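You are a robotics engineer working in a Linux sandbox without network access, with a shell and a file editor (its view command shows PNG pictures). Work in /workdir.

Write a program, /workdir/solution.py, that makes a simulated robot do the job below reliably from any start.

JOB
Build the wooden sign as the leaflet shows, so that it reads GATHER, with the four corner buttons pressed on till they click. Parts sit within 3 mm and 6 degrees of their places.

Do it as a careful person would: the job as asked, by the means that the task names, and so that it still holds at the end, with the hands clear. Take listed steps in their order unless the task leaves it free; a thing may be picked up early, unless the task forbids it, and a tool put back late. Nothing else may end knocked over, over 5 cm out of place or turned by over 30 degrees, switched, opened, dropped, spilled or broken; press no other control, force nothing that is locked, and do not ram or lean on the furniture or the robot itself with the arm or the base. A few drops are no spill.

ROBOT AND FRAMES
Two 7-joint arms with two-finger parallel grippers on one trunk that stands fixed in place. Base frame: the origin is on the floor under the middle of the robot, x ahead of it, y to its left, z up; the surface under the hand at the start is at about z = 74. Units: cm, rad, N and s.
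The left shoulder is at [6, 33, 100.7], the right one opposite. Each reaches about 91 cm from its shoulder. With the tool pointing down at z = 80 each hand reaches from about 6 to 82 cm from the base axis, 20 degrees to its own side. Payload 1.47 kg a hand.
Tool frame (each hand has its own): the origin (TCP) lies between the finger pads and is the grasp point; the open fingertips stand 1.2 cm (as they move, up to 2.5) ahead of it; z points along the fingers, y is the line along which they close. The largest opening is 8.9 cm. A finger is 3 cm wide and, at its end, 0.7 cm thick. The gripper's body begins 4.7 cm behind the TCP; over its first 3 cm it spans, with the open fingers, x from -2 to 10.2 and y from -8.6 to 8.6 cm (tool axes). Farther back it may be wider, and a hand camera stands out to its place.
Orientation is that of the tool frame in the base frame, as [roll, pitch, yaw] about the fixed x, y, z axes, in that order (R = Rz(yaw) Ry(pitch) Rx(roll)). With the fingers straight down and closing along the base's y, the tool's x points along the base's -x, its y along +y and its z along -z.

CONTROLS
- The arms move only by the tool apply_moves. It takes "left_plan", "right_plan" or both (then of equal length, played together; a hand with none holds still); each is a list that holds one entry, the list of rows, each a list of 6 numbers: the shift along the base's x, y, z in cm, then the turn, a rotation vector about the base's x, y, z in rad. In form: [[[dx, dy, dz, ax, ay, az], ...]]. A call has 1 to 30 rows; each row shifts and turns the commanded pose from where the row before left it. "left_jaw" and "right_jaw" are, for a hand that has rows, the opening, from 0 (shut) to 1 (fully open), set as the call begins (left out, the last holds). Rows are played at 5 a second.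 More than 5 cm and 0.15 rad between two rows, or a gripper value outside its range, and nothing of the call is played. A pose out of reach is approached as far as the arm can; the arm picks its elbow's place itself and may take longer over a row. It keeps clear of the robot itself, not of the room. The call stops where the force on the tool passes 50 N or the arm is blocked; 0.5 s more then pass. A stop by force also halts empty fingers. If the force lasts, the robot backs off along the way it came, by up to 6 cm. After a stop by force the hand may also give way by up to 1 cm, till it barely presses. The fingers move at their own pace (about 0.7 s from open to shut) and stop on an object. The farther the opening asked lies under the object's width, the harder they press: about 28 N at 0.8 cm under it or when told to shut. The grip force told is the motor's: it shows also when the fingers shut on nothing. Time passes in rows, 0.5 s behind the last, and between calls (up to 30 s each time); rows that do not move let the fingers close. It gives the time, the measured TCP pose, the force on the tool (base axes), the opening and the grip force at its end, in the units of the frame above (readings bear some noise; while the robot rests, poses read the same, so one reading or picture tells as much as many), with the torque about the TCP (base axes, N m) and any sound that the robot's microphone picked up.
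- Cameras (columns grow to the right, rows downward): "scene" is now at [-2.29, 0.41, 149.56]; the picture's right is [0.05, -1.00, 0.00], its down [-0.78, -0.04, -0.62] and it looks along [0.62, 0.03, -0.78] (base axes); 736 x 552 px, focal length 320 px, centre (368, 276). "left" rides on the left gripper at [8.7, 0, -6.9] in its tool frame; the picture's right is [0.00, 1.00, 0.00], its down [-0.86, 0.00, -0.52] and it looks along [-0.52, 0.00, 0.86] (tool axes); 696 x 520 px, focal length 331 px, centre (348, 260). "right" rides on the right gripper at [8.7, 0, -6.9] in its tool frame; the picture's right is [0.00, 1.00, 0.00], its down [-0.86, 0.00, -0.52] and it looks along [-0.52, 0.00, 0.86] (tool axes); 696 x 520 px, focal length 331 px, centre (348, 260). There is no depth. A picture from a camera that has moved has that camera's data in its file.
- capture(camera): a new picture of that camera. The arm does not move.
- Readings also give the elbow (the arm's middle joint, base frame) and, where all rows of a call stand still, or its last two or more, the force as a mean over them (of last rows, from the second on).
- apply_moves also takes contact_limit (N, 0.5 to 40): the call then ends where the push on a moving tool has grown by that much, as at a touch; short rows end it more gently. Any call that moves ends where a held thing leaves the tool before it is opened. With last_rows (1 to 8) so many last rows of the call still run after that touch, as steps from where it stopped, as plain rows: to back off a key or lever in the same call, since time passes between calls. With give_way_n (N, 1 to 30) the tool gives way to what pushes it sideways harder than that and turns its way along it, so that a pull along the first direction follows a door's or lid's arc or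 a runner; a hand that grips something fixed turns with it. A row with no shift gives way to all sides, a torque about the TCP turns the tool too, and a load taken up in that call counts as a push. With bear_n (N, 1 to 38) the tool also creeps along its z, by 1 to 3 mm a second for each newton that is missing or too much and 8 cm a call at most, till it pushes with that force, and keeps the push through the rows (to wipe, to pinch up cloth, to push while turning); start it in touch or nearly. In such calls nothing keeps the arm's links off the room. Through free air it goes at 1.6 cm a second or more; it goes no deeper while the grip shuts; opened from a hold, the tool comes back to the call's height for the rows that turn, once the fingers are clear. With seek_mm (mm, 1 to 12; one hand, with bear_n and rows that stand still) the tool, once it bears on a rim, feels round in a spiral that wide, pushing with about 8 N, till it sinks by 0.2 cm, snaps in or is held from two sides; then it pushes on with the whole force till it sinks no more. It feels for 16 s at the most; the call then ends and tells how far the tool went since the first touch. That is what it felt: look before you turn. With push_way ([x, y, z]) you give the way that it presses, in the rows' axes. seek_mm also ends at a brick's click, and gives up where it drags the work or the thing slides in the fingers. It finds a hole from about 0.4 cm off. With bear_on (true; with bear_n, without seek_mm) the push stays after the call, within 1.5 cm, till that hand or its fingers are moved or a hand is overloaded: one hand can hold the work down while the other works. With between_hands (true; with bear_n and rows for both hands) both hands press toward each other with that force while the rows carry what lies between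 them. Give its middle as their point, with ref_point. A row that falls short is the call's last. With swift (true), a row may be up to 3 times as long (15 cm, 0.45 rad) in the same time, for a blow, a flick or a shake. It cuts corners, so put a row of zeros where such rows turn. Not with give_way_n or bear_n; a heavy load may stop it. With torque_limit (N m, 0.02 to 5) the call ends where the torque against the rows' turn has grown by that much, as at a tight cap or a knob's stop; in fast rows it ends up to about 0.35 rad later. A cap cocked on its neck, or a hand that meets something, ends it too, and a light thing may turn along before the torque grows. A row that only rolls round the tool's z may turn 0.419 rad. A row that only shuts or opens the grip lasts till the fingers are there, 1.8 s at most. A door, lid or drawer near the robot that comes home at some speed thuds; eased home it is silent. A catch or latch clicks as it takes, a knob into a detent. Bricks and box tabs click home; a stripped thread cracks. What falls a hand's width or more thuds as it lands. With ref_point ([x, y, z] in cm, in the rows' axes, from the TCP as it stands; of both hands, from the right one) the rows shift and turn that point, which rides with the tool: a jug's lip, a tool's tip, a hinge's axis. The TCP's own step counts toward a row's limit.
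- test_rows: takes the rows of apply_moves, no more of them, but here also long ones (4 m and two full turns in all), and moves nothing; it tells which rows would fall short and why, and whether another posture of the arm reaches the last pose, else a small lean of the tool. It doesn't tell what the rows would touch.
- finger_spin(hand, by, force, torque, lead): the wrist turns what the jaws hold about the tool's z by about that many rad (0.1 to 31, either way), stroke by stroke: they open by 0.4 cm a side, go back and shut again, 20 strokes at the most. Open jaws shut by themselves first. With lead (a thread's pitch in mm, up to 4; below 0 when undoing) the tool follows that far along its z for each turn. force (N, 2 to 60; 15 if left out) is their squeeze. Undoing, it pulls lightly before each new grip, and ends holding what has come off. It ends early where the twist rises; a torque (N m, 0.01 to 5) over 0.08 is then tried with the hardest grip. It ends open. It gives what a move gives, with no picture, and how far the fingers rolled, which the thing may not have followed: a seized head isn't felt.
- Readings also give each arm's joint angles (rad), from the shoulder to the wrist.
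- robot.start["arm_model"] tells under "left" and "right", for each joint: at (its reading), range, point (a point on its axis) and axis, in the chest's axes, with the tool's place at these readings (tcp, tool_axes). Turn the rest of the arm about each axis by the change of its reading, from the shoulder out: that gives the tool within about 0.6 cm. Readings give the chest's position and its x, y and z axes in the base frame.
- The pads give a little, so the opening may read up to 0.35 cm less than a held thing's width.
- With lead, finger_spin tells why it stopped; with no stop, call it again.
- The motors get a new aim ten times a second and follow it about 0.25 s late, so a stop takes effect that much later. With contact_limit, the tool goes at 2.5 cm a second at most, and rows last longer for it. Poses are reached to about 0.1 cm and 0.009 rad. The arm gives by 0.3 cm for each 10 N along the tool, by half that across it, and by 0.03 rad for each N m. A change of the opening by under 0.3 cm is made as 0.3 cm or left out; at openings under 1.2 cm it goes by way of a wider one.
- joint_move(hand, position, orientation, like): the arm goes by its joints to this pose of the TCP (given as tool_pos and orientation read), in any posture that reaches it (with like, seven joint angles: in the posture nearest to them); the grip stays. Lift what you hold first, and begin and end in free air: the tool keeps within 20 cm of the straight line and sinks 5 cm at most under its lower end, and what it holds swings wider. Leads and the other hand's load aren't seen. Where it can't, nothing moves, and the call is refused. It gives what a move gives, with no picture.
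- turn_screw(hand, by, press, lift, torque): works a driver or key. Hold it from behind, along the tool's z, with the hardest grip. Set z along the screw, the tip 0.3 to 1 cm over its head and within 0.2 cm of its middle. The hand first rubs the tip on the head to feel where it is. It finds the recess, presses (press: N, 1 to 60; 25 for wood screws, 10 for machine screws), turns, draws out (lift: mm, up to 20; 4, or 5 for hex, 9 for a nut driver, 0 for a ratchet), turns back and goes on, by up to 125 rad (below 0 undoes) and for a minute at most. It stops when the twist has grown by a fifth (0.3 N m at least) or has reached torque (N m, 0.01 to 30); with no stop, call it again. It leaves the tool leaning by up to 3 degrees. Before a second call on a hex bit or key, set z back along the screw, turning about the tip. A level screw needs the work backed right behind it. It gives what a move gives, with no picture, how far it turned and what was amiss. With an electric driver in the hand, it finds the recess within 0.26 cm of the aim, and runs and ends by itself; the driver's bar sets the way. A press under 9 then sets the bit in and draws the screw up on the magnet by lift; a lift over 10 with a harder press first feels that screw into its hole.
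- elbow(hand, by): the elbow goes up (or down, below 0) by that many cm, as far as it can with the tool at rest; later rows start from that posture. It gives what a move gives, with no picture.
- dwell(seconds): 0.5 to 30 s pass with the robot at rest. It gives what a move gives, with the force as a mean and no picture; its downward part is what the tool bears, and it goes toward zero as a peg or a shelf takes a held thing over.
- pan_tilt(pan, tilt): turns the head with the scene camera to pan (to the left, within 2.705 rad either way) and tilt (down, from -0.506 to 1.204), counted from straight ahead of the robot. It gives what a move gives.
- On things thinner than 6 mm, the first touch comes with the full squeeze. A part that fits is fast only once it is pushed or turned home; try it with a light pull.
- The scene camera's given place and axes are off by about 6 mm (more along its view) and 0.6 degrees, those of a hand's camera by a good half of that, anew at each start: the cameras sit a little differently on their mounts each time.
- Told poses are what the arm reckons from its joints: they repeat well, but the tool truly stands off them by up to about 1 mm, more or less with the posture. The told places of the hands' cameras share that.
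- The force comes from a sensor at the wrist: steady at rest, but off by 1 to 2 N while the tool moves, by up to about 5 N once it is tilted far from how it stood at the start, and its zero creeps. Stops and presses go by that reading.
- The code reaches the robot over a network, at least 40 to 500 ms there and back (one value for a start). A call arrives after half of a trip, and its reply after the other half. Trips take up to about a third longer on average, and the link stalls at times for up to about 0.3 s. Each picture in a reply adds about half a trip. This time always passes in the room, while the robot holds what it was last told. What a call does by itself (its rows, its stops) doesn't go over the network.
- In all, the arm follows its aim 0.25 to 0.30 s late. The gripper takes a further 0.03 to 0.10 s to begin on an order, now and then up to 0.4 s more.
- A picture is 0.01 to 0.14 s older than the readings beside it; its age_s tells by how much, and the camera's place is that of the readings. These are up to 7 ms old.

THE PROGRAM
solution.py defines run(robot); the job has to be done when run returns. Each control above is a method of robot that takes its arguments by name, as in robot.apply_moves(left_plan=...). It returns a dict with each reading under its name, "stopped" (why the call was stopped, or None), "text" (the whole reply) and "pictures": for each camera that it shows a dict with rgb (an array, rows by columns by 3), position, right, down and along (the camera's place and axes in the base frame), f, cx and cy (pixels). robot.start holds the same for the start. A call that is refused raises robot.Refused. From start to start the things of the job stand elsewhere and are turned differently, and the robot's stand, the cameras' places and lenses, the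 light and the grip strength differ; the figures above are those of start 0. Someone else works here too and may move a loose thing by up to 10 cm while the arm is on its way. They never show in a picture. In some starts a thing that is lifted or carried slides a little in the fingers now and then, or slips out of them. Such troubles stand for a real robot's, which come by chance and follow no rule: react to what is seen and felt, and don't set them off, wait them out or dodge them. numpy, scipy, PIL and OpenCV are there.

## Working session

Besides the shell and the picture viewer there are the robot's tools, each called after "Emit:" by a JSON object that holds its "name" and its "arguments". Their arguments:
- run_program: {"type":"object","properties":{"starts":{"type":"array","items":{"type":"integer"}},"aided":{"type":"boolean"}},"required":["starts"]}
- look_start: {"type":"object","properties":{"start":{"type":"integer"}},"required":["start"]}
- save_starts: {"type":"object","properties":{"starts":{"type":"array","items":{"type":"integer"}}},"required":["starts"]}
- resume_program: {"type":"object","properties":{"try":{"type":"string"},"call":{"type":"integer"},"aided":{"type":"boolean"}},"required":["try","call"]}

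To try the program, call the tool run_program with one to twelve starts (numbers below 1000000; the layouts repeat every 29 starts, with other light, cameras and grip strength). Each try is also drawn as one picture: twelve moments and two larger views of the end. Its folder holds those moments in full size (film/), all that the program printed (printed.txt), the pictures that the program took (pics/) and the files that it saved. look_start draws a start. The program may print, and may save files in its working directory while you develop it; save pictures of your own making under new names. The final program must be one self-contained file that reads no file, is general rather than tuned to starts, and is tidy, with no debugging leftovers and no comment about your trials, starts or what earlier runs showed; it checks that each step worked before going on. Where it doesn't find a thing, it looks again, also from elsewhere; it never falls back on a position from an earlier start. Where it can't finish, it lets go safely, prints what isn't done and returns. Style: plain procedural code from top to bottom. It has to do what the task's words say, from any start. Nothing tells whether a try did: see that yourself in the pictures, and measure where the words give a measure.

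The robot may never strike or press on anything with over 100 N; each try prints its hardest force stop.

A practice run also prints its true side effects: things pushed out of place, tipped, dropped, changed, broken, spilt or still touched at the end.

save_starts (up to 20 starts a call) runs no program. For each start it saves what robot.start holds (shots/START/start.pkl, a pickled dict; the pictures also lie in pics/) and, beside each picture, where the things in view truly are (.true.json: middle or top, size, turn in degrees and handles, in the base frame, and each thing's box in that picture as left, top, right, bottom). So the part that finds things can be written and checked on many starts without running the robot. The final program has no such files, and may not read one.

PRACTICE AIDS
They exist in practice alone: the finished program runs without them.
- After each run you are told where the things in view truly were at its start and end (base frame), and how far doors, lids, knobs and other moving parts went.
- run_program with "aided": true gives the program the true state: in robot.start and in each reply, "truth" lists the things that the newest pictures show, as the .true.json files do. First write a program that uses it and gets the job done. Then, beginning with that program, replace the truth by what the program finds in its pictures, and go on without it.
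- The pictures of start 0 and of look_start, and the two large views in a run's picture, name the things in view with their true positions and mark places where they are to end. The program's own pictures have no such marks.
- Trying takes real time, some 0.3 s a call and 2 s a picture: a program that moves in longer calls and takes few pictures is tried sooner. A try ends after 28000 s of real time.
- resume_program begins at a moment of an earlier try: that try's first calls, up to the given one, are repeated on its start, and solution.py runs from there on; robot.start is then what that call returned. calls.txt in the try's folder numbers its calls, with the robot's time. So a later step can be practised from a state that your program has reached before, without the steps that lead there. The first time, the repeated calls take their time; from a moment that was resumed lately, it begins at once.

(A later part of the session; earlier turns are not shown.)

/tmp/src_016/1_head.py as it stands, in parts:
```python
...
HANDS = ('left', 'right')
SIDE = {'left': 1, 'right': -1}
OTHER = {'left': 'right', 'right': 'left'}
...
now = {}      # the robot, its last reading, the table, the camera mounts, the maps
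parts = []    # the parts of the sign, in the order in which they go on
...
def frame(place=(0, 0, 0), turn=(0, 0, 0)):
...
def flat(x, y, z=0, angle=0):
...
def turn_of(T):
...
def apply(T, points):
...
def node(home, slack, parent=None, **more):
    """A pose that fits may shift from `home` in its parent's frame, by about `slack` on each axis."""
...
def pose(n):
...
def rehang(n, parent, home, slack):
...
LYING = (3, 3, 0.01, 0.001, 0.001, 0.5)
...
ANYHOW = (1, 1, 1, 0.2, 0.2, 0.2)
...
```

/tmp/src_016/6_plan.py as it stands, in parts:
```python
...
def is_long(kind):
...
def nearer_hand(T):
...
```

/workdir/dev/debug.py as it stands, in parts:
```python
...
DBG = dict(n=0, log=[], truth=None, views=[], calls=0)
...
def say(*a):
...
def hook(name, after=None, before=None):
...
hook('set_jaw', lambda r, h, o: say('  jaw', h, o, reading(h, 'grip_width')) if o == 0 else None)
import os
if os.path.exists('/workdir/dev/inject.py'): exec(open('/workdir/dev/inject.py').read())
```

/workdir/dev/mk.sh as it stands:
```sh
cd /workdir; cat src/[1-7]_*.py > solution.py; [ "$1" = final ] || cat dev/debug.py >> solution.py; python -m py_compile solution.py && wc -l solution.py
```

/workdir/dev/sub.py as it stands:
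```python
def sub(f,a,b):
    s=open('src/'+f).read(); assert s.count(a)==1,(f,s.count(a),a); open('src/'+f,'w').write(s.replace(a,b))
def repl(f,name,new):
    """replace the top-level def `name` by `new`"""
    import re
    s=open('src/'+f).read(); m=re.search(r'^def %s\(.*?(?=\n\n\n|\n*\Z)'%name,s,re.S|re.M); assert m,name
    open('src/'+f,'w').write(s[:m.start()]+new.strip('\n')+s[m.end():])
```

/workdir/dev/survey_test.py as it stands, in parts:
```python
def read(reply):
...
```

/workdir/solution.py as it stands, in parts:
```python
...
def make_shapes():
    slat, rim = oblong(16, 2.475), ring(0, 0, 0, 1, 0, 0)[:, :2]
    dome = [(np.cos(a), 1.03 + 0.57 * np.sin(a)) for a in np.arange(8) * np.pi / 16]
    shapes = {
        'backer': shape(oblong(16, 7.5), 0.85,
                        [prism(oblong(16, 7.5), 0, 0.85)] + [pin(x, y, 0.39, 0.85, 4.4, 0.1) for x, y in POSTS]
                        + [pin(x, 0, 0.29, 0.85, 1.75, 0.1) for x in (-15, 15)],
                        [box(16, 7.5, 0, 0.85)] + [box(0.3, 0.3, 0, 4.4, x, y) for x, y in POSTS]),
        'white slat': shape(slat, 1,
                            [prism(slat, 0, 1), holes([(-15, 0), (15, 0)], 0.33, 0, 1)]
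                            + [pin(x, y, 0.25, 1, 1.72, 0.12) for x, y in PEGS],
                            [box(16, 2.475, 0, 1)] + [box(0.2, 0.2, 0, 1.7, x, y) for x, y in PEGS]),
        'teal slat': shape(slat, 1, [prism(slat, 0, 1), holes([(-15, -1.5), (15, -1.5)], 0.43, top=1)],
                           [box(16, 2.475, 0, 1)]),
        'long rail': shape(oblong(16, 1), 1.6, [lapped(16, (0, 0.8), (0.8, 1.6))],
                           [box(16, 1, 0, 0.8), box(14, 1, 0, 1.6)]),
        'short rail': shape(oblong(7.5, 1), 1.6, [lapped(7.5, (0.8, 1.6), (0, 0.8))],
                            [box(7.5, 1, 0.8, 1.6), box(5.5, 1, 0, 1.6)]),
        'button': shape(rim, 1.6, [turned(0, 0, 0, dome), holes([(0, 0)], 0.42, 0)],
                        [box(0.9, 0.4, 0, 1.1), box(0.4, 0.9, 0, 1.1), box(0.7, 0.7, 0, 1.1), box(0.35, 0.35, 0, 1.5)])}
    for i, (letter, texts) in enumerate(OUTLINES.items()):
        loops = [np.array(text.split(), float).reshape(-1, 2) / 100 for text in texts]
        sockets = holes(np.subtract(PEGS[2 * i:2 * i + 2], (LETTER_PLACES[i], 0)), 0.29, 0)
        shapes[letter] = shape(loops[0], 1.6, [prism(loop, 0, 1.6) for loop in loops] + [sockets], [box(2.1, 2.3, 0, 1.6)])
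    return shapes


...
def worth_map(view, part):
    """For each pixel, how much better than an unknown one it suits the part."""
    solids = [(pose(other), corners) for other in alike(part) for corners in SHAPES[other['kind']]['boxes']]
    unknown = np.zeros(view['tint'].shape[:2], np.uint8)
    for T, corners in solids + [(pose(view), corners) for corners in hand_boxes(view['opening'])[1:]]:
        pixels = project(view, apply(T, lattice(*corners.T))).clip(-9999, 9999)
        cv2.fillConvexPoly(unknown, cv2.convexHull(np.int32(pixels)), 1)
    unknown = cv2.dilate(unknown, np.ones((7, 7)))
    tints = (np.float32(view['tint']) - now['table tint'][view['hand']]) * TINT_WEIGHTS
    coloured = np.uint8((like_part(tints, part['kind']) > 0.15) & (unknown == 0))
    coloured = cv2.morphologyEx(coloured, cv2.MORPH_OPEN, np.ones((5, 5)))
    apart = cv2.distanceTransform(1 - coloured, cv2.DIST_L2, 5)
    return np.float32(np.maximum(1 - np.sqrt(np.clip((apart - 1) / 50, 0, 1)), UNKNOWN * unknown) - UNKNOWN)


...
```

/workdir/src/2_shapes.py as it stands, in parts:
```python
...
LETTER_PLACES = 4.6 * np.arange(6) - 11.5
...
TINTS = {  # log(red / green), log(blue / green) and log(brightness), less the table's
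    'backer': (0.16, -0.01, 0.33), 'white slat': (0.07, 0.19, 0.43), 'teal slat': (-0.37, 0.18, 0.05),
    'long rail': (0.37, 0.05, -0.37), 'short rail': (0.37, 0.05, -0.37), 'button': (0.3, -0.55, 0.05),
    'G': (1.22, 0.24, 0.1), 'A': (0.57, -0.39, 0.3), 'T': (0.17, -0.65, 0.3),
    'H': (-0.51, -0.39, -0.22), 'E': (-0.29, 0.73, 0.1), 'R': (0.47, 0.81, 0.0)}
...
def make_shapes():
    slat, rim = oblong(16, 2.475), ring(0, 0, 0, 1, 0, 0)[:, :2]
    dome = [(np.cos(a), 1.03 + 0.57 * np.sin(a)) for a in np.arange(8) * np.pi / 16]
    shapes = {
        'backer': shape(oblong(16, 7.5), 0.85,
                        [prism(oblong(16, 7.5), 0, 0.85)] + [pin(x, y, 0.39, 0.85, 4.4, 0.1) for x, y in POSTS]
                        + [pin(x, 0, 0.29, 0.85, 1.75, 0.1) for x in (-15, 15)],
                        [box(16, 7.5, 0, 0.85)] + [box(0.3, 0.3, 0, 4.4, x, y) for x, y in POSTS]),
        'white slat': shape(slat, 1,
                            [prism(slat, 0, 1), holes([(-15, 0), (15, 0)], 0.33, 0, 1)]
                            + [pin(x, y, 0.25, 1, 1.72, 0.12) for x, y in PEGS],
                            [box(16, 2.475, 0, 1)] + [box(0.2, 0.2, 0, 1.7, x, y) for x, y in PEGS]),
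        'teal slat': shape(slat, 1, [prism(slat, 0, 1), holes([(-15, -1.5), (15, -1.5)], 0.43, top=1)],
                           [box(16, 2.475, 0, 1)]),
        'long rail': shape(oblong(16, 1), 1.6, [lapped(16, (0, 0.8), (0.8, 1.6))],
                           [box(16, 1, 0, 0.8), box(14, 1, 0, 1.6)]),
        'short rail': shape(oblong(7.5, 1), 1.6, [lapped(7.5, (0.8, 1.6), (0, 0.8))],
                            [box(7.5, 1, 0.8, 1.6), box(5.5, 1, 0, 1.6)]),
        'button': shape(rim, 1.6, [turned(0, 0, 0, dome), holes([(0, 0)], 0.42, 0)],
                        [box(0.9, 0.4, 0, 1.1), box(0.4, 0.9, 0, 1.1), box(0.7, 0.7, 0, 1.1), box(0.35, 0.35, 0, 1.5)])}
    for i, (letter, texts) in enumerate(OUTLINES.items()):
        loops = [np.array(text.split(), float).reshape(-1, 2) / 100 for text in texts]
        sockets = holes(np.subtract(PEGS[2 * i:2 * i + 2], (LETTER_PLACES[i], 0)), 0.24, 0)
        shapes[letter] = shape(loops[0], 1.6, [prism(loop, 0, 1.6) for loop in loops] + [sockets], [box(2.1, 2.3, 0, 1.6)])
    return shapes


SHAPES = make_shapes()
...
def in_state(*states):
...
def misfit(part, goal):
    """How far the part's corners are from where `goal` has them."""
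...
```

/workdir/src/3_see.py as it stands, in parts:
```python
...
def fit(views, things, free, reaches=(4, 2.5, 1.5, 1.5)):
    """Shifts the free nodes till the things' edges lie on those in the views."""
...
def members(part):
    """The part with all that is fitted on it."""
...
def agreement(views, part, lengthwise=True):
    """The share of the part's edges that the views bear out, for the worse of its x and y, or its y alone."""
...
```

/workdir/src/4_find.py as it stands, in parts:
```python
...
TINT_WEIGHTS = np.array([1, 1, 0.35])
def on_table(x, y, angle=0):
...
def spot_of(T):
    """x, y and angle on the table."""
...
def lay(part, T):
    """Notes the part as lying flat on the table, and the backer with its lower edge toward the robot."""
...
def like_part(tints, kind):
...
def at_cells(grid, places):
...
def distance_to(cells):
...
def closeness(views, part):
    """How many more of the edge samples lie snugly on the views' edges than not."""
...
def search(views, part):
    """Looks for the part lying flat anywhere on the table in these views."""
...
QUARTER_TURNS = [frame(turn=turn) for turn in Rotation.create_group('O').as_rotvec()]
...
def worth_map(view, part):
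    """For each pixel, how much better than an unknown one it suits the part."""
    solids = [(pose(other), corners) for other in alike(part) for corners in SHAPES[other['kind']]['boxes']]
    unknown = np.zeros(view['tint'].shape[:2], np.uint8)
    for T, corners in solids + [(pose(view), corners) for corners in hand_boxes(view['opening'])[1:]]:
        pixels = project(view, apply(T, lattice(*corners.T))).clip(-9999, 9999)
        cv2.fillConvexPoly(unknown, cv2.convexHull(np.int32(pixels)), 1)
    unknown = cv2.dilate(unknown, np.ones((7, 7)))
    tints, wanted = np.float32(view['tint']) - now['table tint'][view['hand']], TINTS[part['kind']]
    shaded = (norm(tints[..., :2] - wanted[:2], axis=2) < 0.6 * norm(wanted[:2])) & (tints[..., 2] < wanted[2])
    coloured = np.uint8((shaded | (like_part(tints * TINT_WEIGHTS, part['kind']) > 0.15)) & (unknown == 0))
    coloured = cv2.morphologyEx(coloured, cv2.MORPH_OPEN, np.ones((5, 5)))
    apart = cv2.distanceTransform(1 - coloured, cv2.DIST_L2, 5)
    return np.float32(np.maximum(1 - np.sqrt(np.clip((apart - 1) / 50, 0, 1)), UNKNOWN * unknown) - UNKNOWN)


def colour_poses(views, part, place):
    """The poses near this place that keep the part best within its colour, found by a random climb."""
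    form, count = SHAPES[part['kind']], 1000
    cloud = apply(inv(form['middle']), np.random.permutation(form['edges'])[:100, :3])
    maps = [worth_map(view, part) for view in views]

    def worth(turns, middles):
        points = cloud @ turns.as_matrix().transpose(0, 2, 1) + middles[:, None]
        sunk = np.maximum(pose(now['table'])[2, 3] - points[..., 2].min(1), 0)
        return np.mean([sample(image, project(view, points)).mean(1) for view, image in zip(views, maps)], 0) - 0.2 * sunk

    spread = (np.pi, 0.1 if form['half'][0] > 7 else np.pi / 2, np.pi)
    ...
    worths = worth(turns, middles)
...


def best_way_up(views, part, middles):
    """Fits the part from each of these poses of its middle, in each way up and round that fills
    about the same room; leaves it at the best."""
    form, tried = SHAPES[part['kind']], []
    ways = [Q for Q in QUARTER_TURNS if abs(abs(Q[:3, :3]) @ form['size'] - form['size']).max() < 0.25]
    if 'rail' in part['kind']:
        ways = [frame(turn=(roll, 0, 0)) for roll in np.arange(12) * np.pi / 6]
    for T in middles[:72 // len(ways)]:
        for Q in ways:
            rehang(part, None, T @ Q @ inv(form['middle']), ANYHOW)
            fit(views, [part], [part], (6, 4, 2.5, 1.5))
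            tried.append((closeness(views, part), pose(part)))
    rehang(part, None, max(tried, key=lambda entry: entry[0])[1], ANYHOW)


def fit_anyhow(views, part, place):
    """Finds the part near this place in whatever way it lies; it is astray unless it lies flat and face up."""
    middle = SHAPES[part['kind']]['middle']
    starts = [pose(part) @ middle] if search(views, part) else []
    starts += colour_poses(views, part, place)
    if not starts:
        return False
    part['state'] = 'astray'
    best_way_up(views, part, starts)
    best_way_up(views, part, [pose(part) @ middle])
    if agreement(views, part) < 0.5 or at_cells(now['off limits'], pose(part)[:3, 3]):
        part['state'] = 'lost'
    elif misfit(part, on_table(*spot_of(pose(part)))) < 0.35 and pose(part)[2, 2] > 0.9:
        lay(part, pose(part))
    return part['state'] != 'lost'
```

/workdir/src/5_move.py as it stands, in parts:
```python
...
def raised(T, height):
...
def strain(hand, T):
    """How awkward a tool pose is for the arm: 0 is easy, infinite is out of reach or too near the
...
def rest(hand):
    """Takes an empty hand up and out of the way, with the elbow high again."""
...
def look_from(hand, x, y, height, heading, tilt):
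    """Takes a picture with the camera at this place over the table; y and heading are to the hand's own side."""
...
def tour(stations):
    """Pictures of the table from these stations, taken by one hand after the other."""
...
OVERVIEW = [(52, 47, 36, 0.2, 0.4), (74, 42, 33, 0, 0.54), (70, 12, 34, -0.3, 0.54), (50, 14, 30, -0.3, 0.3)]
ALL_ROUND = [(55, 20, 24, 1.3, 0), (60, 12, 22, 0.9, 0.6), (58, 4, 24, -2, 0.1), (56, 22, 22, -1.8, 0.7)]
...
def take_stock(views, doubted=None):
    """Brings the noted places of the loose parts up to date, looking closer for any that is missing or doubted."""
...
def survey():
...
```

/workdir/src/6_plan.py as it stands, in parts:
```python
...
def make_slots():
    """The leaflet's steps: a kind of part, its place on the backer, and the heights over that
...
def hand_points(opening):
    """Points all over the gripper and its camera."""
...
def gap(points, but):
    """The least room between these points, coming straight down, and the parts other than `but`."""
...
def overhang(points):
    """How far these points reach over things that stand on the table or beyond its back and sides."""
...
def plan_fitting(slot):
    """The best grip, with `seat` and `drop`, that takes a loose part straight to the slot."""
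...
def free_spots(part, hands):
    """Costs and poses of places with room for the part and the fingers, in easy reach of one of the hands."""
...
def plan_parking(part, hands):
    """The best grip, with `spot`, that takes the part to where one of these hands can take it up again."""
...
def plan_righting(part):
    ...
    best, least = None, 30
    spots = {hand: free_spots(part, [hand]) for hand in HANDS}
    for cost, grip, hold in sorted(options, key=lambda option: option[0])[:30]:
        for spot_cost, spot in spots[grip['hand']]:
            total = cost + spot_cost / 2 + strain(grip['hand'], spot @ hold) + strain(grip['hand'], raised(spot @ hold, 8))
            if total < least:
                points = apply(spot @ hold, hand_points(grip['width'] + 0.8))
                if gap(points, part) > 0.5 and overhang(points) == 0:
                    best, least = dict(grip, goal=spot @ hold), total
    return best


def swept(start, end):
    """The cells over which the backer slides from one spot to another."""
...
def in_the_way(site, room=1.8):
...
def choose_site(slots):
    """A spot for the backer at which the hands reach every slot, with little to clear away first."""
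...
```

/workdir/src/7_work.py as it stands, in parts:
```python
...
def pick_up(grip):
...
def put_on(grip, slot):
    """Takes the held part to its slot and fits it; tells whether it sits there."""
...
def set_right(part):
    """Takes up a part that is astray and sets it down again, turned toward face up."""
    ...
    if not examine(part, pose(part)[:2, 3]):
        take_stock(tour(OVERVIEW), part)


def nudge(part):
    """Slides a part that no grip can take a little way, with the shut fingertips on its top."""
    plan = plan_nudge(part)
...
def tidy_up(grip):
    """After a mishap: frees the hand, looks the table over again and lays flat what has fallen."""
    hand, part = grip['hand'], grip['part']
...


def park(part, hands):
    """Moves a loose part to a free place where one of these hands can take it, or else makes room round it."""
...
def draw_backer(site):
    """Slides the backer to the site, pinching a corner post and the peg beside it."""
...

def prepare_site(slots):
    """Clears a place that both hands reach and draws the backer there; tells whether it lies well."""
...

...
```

```bash
cd /workdir && grep -c best_way_up src/4_find.py; python - <<'E'
exec(open('dev/sub.py').read())
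sub('2_shapes.py','(LETTER_PLACES[i], 0)), 0.29, 0)','(LETTER_PLACES[i], 0)), 0.24, 0)')
sub('4_find.py',"""    tints = (np.float32(view['tint']) - now['table tint'][view['hand']]) * TINT_WEIGHTS
    coloured = np.uint8((like_part(tints, part['kind']) > 0.15) & (unknown == 0))
""","""    tints, wanted = np.float32(view['tint']) - now['table tint'][view['hand']], TINTS[part['kind']]
    shaded = (norm(tints[..., :2] - wanted[:2], axis=2) < 0.6 * norm(wanted[:2])) & (tints[..., 2] < wanted[2])
    coloured = np.uint8((shaded | (like_part(tints * TINT_WEIGHTS, part['kind']) > 0.15)) & (unknown == 0))
""")
repl('4_find.py','fit_anyhow','''def best_way_up(views, part, middles):
    """Fits the part from each of these poses of its middle, in each way up and round that fills
    about the same room; leaves it at the best."""
    form, tried = SHAPES[part['kind']], []
    ways = [Q for Q in QUARTER_TURNS if abs(abs(Q[:3, :3]) @ form['size'] - form['size']).max() < 0.25]
    if 'rail' in part['kind']:
        ways = [frame(turn=(roll, 0, 0)) for roll in np.arange(12) * np.pi / 6]
    for T in middles[:72 // len(ways)]:
        for Q in ways:
            rehang(part, None, T @ Q @ inv(form['middle']), ANYHOW)
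            fit(views, [part], [part], (6, 4, 2.5, 1.5))
            tried.append((closeness(views, part), pose(part)))
    rehang(part, None, max(tried, key=lambda entry: entry[0])[1], ANYHOW)


def fit_anyhow(views, part, place):
    """Finds the part near this place in whatever way it lies; it is astray unless it lies flat and face up."""
    middle = SHAPES[part['kind']]['middle']
    starts = [pose(part) @ middle] if search(views, part) else []
    starts += colour_poses(views, part, place)
    if not starts:
        return False
    part['state'] = 'astray'
    best_way_up(views, part, starts)
    best_way_up(views, part, [pose(part) @ middle])
    if agreement(views, part) < 0.5 or at_cells(now['off limits'], pose(part)[:3, 3]):
        part['state'] = 'lost'
    elif misfit(part, on_table(*spot_of(pose(part)))) < 0.35 and pose(part)[2, 2] > 0.9:
        lay(part, pose(part))
    return part['state'] != 'lost'
''')
E
export OMP_NUM_THREADS=1 OPENBLAS_NUM_THREADS=1
(timeout 570 python dev/extest.py 017_start1 017_start2 017_start6 > /tmp/e1.txt 2>&1 &  timeout 570 python dev/extest.py 017_start3 017_start4 017_start5 > /tmp/e2.txt 2>&1; wait); cat /tmp/e1.txt /tmp/e2.txt | grep -v good; cat /tmp/e1.txt /tmp/e2.txt | grep -c good
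```

```text
0
_start2 43 white s 16.4s 0.08 ('BAD', False, array([60.4, -3. , 75.8]), 178, [60.4, -1.7, 76.2], 2)
_start2 51 white s 14.5s 0.28 ('BAD', False, array([60.2, -0.4, 75.9]), 178, [60.4, -1.7, 76.2], 2)
_start4 219 long ra 12.2s 0.16 ('BAD', False, array([ 49.8, -50.7,  75.9]), 112, [51.6, -67.3, 0.8], 0)
_start4 223 long ra 4.2s 0.00 ('BAD', False, array([ 50.8, -55. ,  74.8]), 0, [51.6, -67.3, 0.8], 0)
_start5 327 H 10.8s 0.87 ('BAD', True, array([ 55. , -23.9,  74.7]), 179, array([ 54.996, -23.947,  74.73 ]), np.float64(0.020271272979420062))
84
```

```bash
cd /workdir && python - <<'E'
exec(open('dev/sub.py').read())
sub('4_find.py',"""    best_way_up(views, part, [pose(part) @ middle])
""","""    slides = (0, -0.6, 0.6, -1.2, 1.2) if SHAPES[part['kind']]['half'][0] > 7 else (0,)
    best_way_up(views, part, [pose(part) @ middle @ flat(slide, 0) for slide in slides])
""")
E
OMP_NUM_THREADS=1 python dev/extest.py 017_start2:39,43,47,51,67,43; grep -n -A6 RIGHTING runs/017_start1/dbg.txt | cut -c1-260 | sed -n 8,22p; grep -h "TRAVEL SHORT\|BLOCKED" runs/01[67]*/dbg.txt | cut -c1-250
```

```text
_start2 39 white s 15.9s 0.93 good
_start2 43 white s 15.5s 0.92 good
_start2 47 white s 16.6s 0.93 good
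_start2 51 white s 15.7s 0.94 good
_start2 67 white s 15.6s 0.37 ('BAD', False, array([60.3, -1.7, 76.3]), 167, [60.4, -1.7, 76.2], 2)
--
237: 1685 #838 RIGHTING button right at [ 61.188 -32.408  77.196] z [ 0.818  0.017 -0.575] goal [ 65.196 -30.434  76.994] z [-0.263 -0.345 -0.901] tip 85 -> 4 cost 0.4
238- 1699 #840   play right 6 [-0.004 -0.043 -7.994 -0.003 -0.003 -0.003] {'contact_limit': 12} z 79.7 F [0.6, -0.6, -0.1] T [0.04, 0.04, 0.1] w 3.84 
239- 1702 #841   play right 9 [-0.242  0.072 -2.504 -0.003 -0.004 -0.003] {'contact_limit': 12} z 77.24 F [0.5, -0.4, 0.0] T [0.01, 0.04, 0.07] w 3.84 
240- 1704 #843   jaw right 0 1.98
241- 1719 #847   play right 20 [ 0.  0. -8.  0.  0.  0.] {'contact_limit': 12} z 76.99 F [0.1, -0.7, -0.8] T [0.05, 0.06, -0.02] w 1.98 
242- 1724 #850   play right 6 [1.053 1.381 3.604 0.    0.    0.   ] {'contact_limit': 12} z 80.61 F [0.1, -0.6, -1.0] T [0.04, 0.05, -0.03] w 3.76 
243- 1754 #863   EXAMINED button loose v [264, 265, 266, 267] mid [ 64.413 -31.633  74.791] up [-0.002  0.     1.   ] agree 0.91 [([51.8, -38.6, 74.8], 0)]
--
341: 2225 #1104 RIGHTING H right at [50.55  -2.87  79.234] z [ 0.67  -0.424 -0.61 ] goal [ 64.352 -12.331  76.975] z [-0.202  0.756 -0.622] tip 11 -> 0 cost 0.9
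342- 2242 #1106   play right 6 [-0.021 -0.013 -7.996  0.004  0.003  0.008] {'contact_limit': 12} z 81.75 F [0.3, -0.8, -0.7] T [0.03, -0.03, 0.1] w 5.28 
343- 2245 #1107   play right 9 [-0.19  -0.43  -2.516 -0.002  0.002  0.002] {'contact_limit': 12} z 79.26 F [1.1, -2.2, 2.1] T [0.09, -0.04, 0.06] w 5.28 
344- 2248 #1109   jaw right 0 4.14
345- 2256 #1111   TRAVEL SHORT right [ 64.352 -12.331  84.975] [-1.412  0.921  0.305] [ 0.003 -0.014 -0.222] [-2.955, -1.447, 2.295, 0.492, -1.405, -1.606, 1.262] None
346- 2257 #1112   TRAVEL SHORT right [ 64.352 -12.331  84.975] [-1.522  0.941  0.295] [ 0.004 -0.015 -0.215] [-2.958, -1.45, 2.297, 0.482, -1.407, -1.607, 1.262] None
  166 #74   TRAVEL SHORT right [ 56.009 -25.     83.052] [-3.029 22.09   0.068] [ 0.004 -0.007  1.021] [0.45, 0.449, 0.131, 1.857, -0.072, 0.834, -0.536] stopped in row 5 (right hand): the held thing left the tool; the commanded pose is now the measu
 1415 #816   TRAVEL SHORT right [ 66.184 -23.22   83.402] [ 0.066  0.67  -0.042] [-0.004 -0.003 -0.334] [0.365, 0.456, -0.213, 1.981, -2.442, 0.209, 2.677] stopped in row 6 (right hand): the held thing left the tool; the commanded pose is now the mea
 1096 #616   TRAVEL SHORT right [ 60.001 -25.161  78.823] [0.209 0.011 1.177] [ 0.008 -0.004  0.002] [0.237, 0.476, -0.103, 1.916, 0.084, 0.747, -1.531] None
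 1141 #644   TRAVEL SHORT right [ 59.966 -24.892  79.116] [ 0.204 -0.058  1.154] [0.007 0.005 0.004] [-0.082, 0.564, 0.354, 1.787, -0.499, 0.981, 2.269] None
 1186 #672   TRAVEL SHORT right [ 59.946 -24.902  79.116] [0.404 0.082 1.214] [ 0.008 -0.004  0.003] [-0.035, 0.529, 0.297, 1.838, -0.497, 0.906, 2.117] stopped in row 7 (right hand): the held thing left the tool; the commanded pose is now the measur
 1231 #700   TRAVEL SHORT right [ 59.973 -25.164  78.823] [0.087 0.024 1.187] [0.008 0.001 0.005] [0.246, 0.476, -0.113, 1.916, 0.089, 0.754, -1.461] None
 1277 #728   TRAVEL SHORT right [ 59.96  -25.156  78.823] [ 0.33  -0.094  1.207] [ 0.011 -0.001 -0.006] [0.244, 0.476, -0.113, 1.915, 0.093, 0.75, -1.433] stopped in row 7 (right hand): the held thing left the tool; the commanded pose is now the meas
 1322 #756   TRAVEL SHORT right [ 59.857 -24.892  79.116] [0.583 0.022 0.954] [ 0.004 -0.024 -0.007] [-0.047, 0.497, 0.297, 1.911, -0.559, 0.801, 1.953] None
 1364 #784   TRAVEL SHORT right [ 59.872 -24.912  79.116] [ 0.538 -0.008  0.964] [ 0.005 -0.022  0.003] [-0.045, 0.494, 0.293, 1.918, -0.557, 0.792, 1.929] None
 1410 #812   TRAVEL SHORT right [ 59.978 -25.175  78.823] [ 0.242 -0.005  1.187] [0.008 0.    0.001] [0.26, 0.478, -0.129, 1.913, 0.099, 0.754, -1.595] stopped in row 7 (right hand): the held thing left the tool; the commanded pose is now the measure
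 1456 #840   TRAVEL SHORT right [ 60.011 -25.14   78.823] [0.389 0.03  1.177] [0.015 0.004 0.001] [0.265, 0.485, -0.138, 1.902, 0.117, 0.761, -1.641] stopped in row 7 (right hand): the held thing left the tool; the commanded pose is now the measured 
 1501 #868   TRAVEL SHORT right [ 60.013 -24.869  79.116] [0.237 0.029 1.174] [ 0.009 -0.001  0.004] [-0.047, 0.56, 0.316, 1.784, -0.471, 0.976, 2.279] None
 2256 #1111   TRAVEL SHORT right [ 64.352 -12.331  84.975] [-1.412  0.921  0.305] [ 0.003 -0.014 -0.222] [-2.955, -1.447, 2.295, 0.492, -1.405, -1.606, 1.262] None
 2257 #1112   TRAVEL SHORT right [ 64.352 -12.331  84.975] [-1.522  0.941  0.295] [ 0.004 -0.015 -0.215] [-2.958, -1.45, 2.297, 0.482, -1.407, -1.607, 1.262] None
 2258 #1113   TRAVEL SHORT right [ 64.352 -12.331  84.975] [-1.522  0.951  0.295] [ 0.004 -0.015 -0.215] [-2.958, -1.45, 2.297, 0.482, -1.407, -1.607, 1.262] None
 1527 #793   TRAVEL SHORT right [49.02 19.29 84.17] [-0.07  0.   -0.79] [ 0.654 -0.085 -0.005] [0.799, 1.328, 0.74, 0.356, -0.785, 1.724, -1.977] None
```

```bash
cd /workdir && python - <<'E'
exec(open('dev/sub.py').read())
sub('4_find.py',"""    cloud = apply(inv(form['middle']), np.random.permutation(form['edges'])[:100, :3])
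""","""    body = form['edges'][form['edges'][:, 2] < form['height'] + 0.01, :3]
    cloud = apply(inv(form['middle']), np.random.permutation(body)[:100])
""")
sub('6_plan.py',"""    spots = {hand: free_spots(part, [hand]) for hand in HANDS}
    for cost, grip, hold in sorted(options, key=lambda option: option[0])[:30]:
        for spot_cost, spot in spots[grip['hand']]:
            total = cost + spot_cost / 2 + strain(grip['hand'], spot @ hold) + strain(grip['hand'], raised(spot @ hold, 8))
            if total < least:
                points = apply(spot @ hold, hand_points(grip['width'] + 0.8))
                if gap(points, part) > 0.5 and overhang(points) == 0:
                    best, least = dict(grip, goal=spot @ hold), total
""","""    spots, edge_room = {hand: free_spots(part, [hand]) for hand in HANDS}, distance_to(now['off limits'])
    for cost, grip, hold in sorted(options, key=lambda option: option[0])[:30]:
        for spot_cost, spot in spots[grip['hand']]:
            goal = spot @ hold
            total = cost + spot_cost / 2 + strain(grip['hand'], goal) + strain(grip['hand'], raised(goal, 8))
            if total < least:
                total += 0.2 * max(10 - at_cells(edge_room, spot[:3, 3]), 0) + 0.5 * norm(turn_of(goal @ inv(grip['at'])))
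            if total < least:
                points = apply(goal, hand_points(grip['width'] + 0.8))
                if gap(points, part) > 0.5 and overhang(points) == 0:
                    best, least = dict(grip, goal=goal), total
""")
sub('7_work.py',"""            take_stock(tour(OVERVIEW), part)
    for _ in range(10):
        for stray in in_state('astray')[:1]:
            set_right(stray)
""","""            take_stock(tour(OVERVIEW), part)
""")
sub('7_work.py','"""After a mishap: frees the hand, looks the table over again and lays flat what has fallen."""','"""After a mishap: frees the hand, looks the table over again, and sees home a part that fell on its pins."""')
s=open('src/7_work.py').read()
s=s[:s.index('def prepare_site')]+'''def make_room():
    """Takes one step toward a backer that lies at its site with nothing in the way; tells whether one was needed."""
    start = spot_of(pose(parts[0]))
    arrived = len(members(parts[0])) > 1 or norm((start - now['site']) * (1, 1, 15)) < 1.5
    site = start if arrived else now['site']
    now['keep clear'] = np.uint8((distance_to(swept(start, site)) < 0.5) | (distance_to(swept(site, site)) < 1.2))
    blocking = in_the_way(site, 0.8 if arrived else 1.8)
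    if blocking:
        part = min(blocking, key=lambda part: (plan_parking(part, HANDS) is None, -SHAPES[part['kind']]['half'][0]))
        park(part, HANDS if is_long(part['kind']) else [nearer_hand(pose(part))])
    elif not arrived:
        draw_backer(site)
        take_stock(tour(OVERVIEW))
    return bool(blocking) or not arrived


# ---------------------------------------------------------------- the job

def attempt(slot, loose):
    """Tries to put one of these parts in the slot, or else to bring one to where that can be done."""
    grip = plan_fitting(slot)
    if grip is None:
        park(min(loose, key=lambda part: part['failures']), [nearer_hand(pose(parts[0]) @ slot['place'])])
        return
    grip['clicks'] = now['clicks']
    if not (pick_up(grip) and put_on(grip, slot)):
        tidy_up(grip)
    if grip['part']['state'] == 'placed':
        slot['part'] = grip['part']
        rest(grip['hand'])
        if is_long(slot['kind']):
            rest(OTHER[grip['hand']])


def fill(slot):
    """Works till a part sits in this slot, first setting right whatever hinders that; tells whether one does."""
    searches = 0
    for _ in range(40):
        loose = [part for part in in_state('loose') if part['kind'] == slot['kind']]
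        if in_state('astray'):
            set_right(min(in_state('astray'), key=lambda part: part['failures']))
        elif not loose or parts[0]['state'] != 'loose':
            searches += 1
            if searches > 2:
                return False
            take_stock(tour(OVERVIEW + ALL_ROUND))
        elif not make_room():
            attempt(slot, loose)
        if 'part' in slot:
            return True
    return False


def inspect_sign():
    """Looks the sign over from both sides; a part that is not seen in its place no longer counts as placed."""
    x, y, _ = spot_of(pose(parts[0]))
    views = []
    for hand in HANDS:
        views += [look_from(hand, x + ahead, y * SIDE[hand] + 9, 24, 0, tilt) for ahead, tilt in ((-4, 0.54), (8, 0.1))]
        rest(hand)
    things = members(parts[0])
    fit(views, things, things + views, (6, 4, 2.5, 1.5, 1.5))
    for part in [part for part in things[1:] if agreement(views, part, not is_long(part['kind'])) < 0.35]:
        part['state'] = 'lost'


def run(robot):
    now.clear()
    now.update(robot=robot, reading=robot.start, wall=55, clicks=0)
    now['table'] = node(flat(0, 0, 74), (1e-4, 1e-4, 1, 0.001, 0.001, 1e-6))
    slots = make_slots()
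    parts[:] = [node(np.eye(4), LYING, kind=kind, state='lost', failures=0)
                for kind in ['backer'] + [slot['kind'] for slot in slots]]
    for hand in HANDS:
        rest(hand)
    survey()
    now['site'] = choose_site(slots) if parts[0]['state'] == 'loose' else None
    if now['site'] is None:
        print('Found no backer, or no place for it that both hands reach.')
    elif all(fill(slot) for slot in slots):
        inspect_sign()
    for hand in HANDS:
        rest(hand)
    undone = [slot['kind'] for slot in slots if 'part' not in slot or slot['part']['state'] != 'placed']
    undone += ['the click of a button' for part in in_state('placed') if part.get('clicked') is False]
    print('Not done: ' + ', '.join(undone) if undone else 'The sign is built and reads GATHER.')
'''
open('src/7_work.py','w').write(s)
d=open('dev/debug.py').read()
d=d.replace("import os\n","""_agreement = agreement
def b_insp():
    global agreement
    def logged(views, part, lengthwise=True):
        r = _agreement(views, part, lengthwise); DBG.setdefault('insp', []).append('%s %.2f' % (part['kind'][:2], r)); return r
    agreement = logged
hook('inspect_sign', lambda r: say('INSPECT v', DBG['n'] - 4, DBG.get('insp')), b_insp)
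import os
""")
open('dev/debug.py','w').write(d)
E
OMP_NUM_THREADS=1 python dev/extest.py 017_start2:39,43,47,51,67,71 017_start4:51; sh dev/mk.sh; ls dev/inject*
```

```text
_start2 39 white s 17.9s 0.93 good
_start2 43 white s 18.3s 0.92 good
_start2 47 white s 18.4s 0.93 good
_start2 51 white s 17.6s 0.94 good
_start2 67 white s 18.1s 0.93 good
_start2 71 white s 17.0s 0.92 good
_start4 51 white s 17.0s 0.98 good
1763 solution.py
dev/inject_off.py
```

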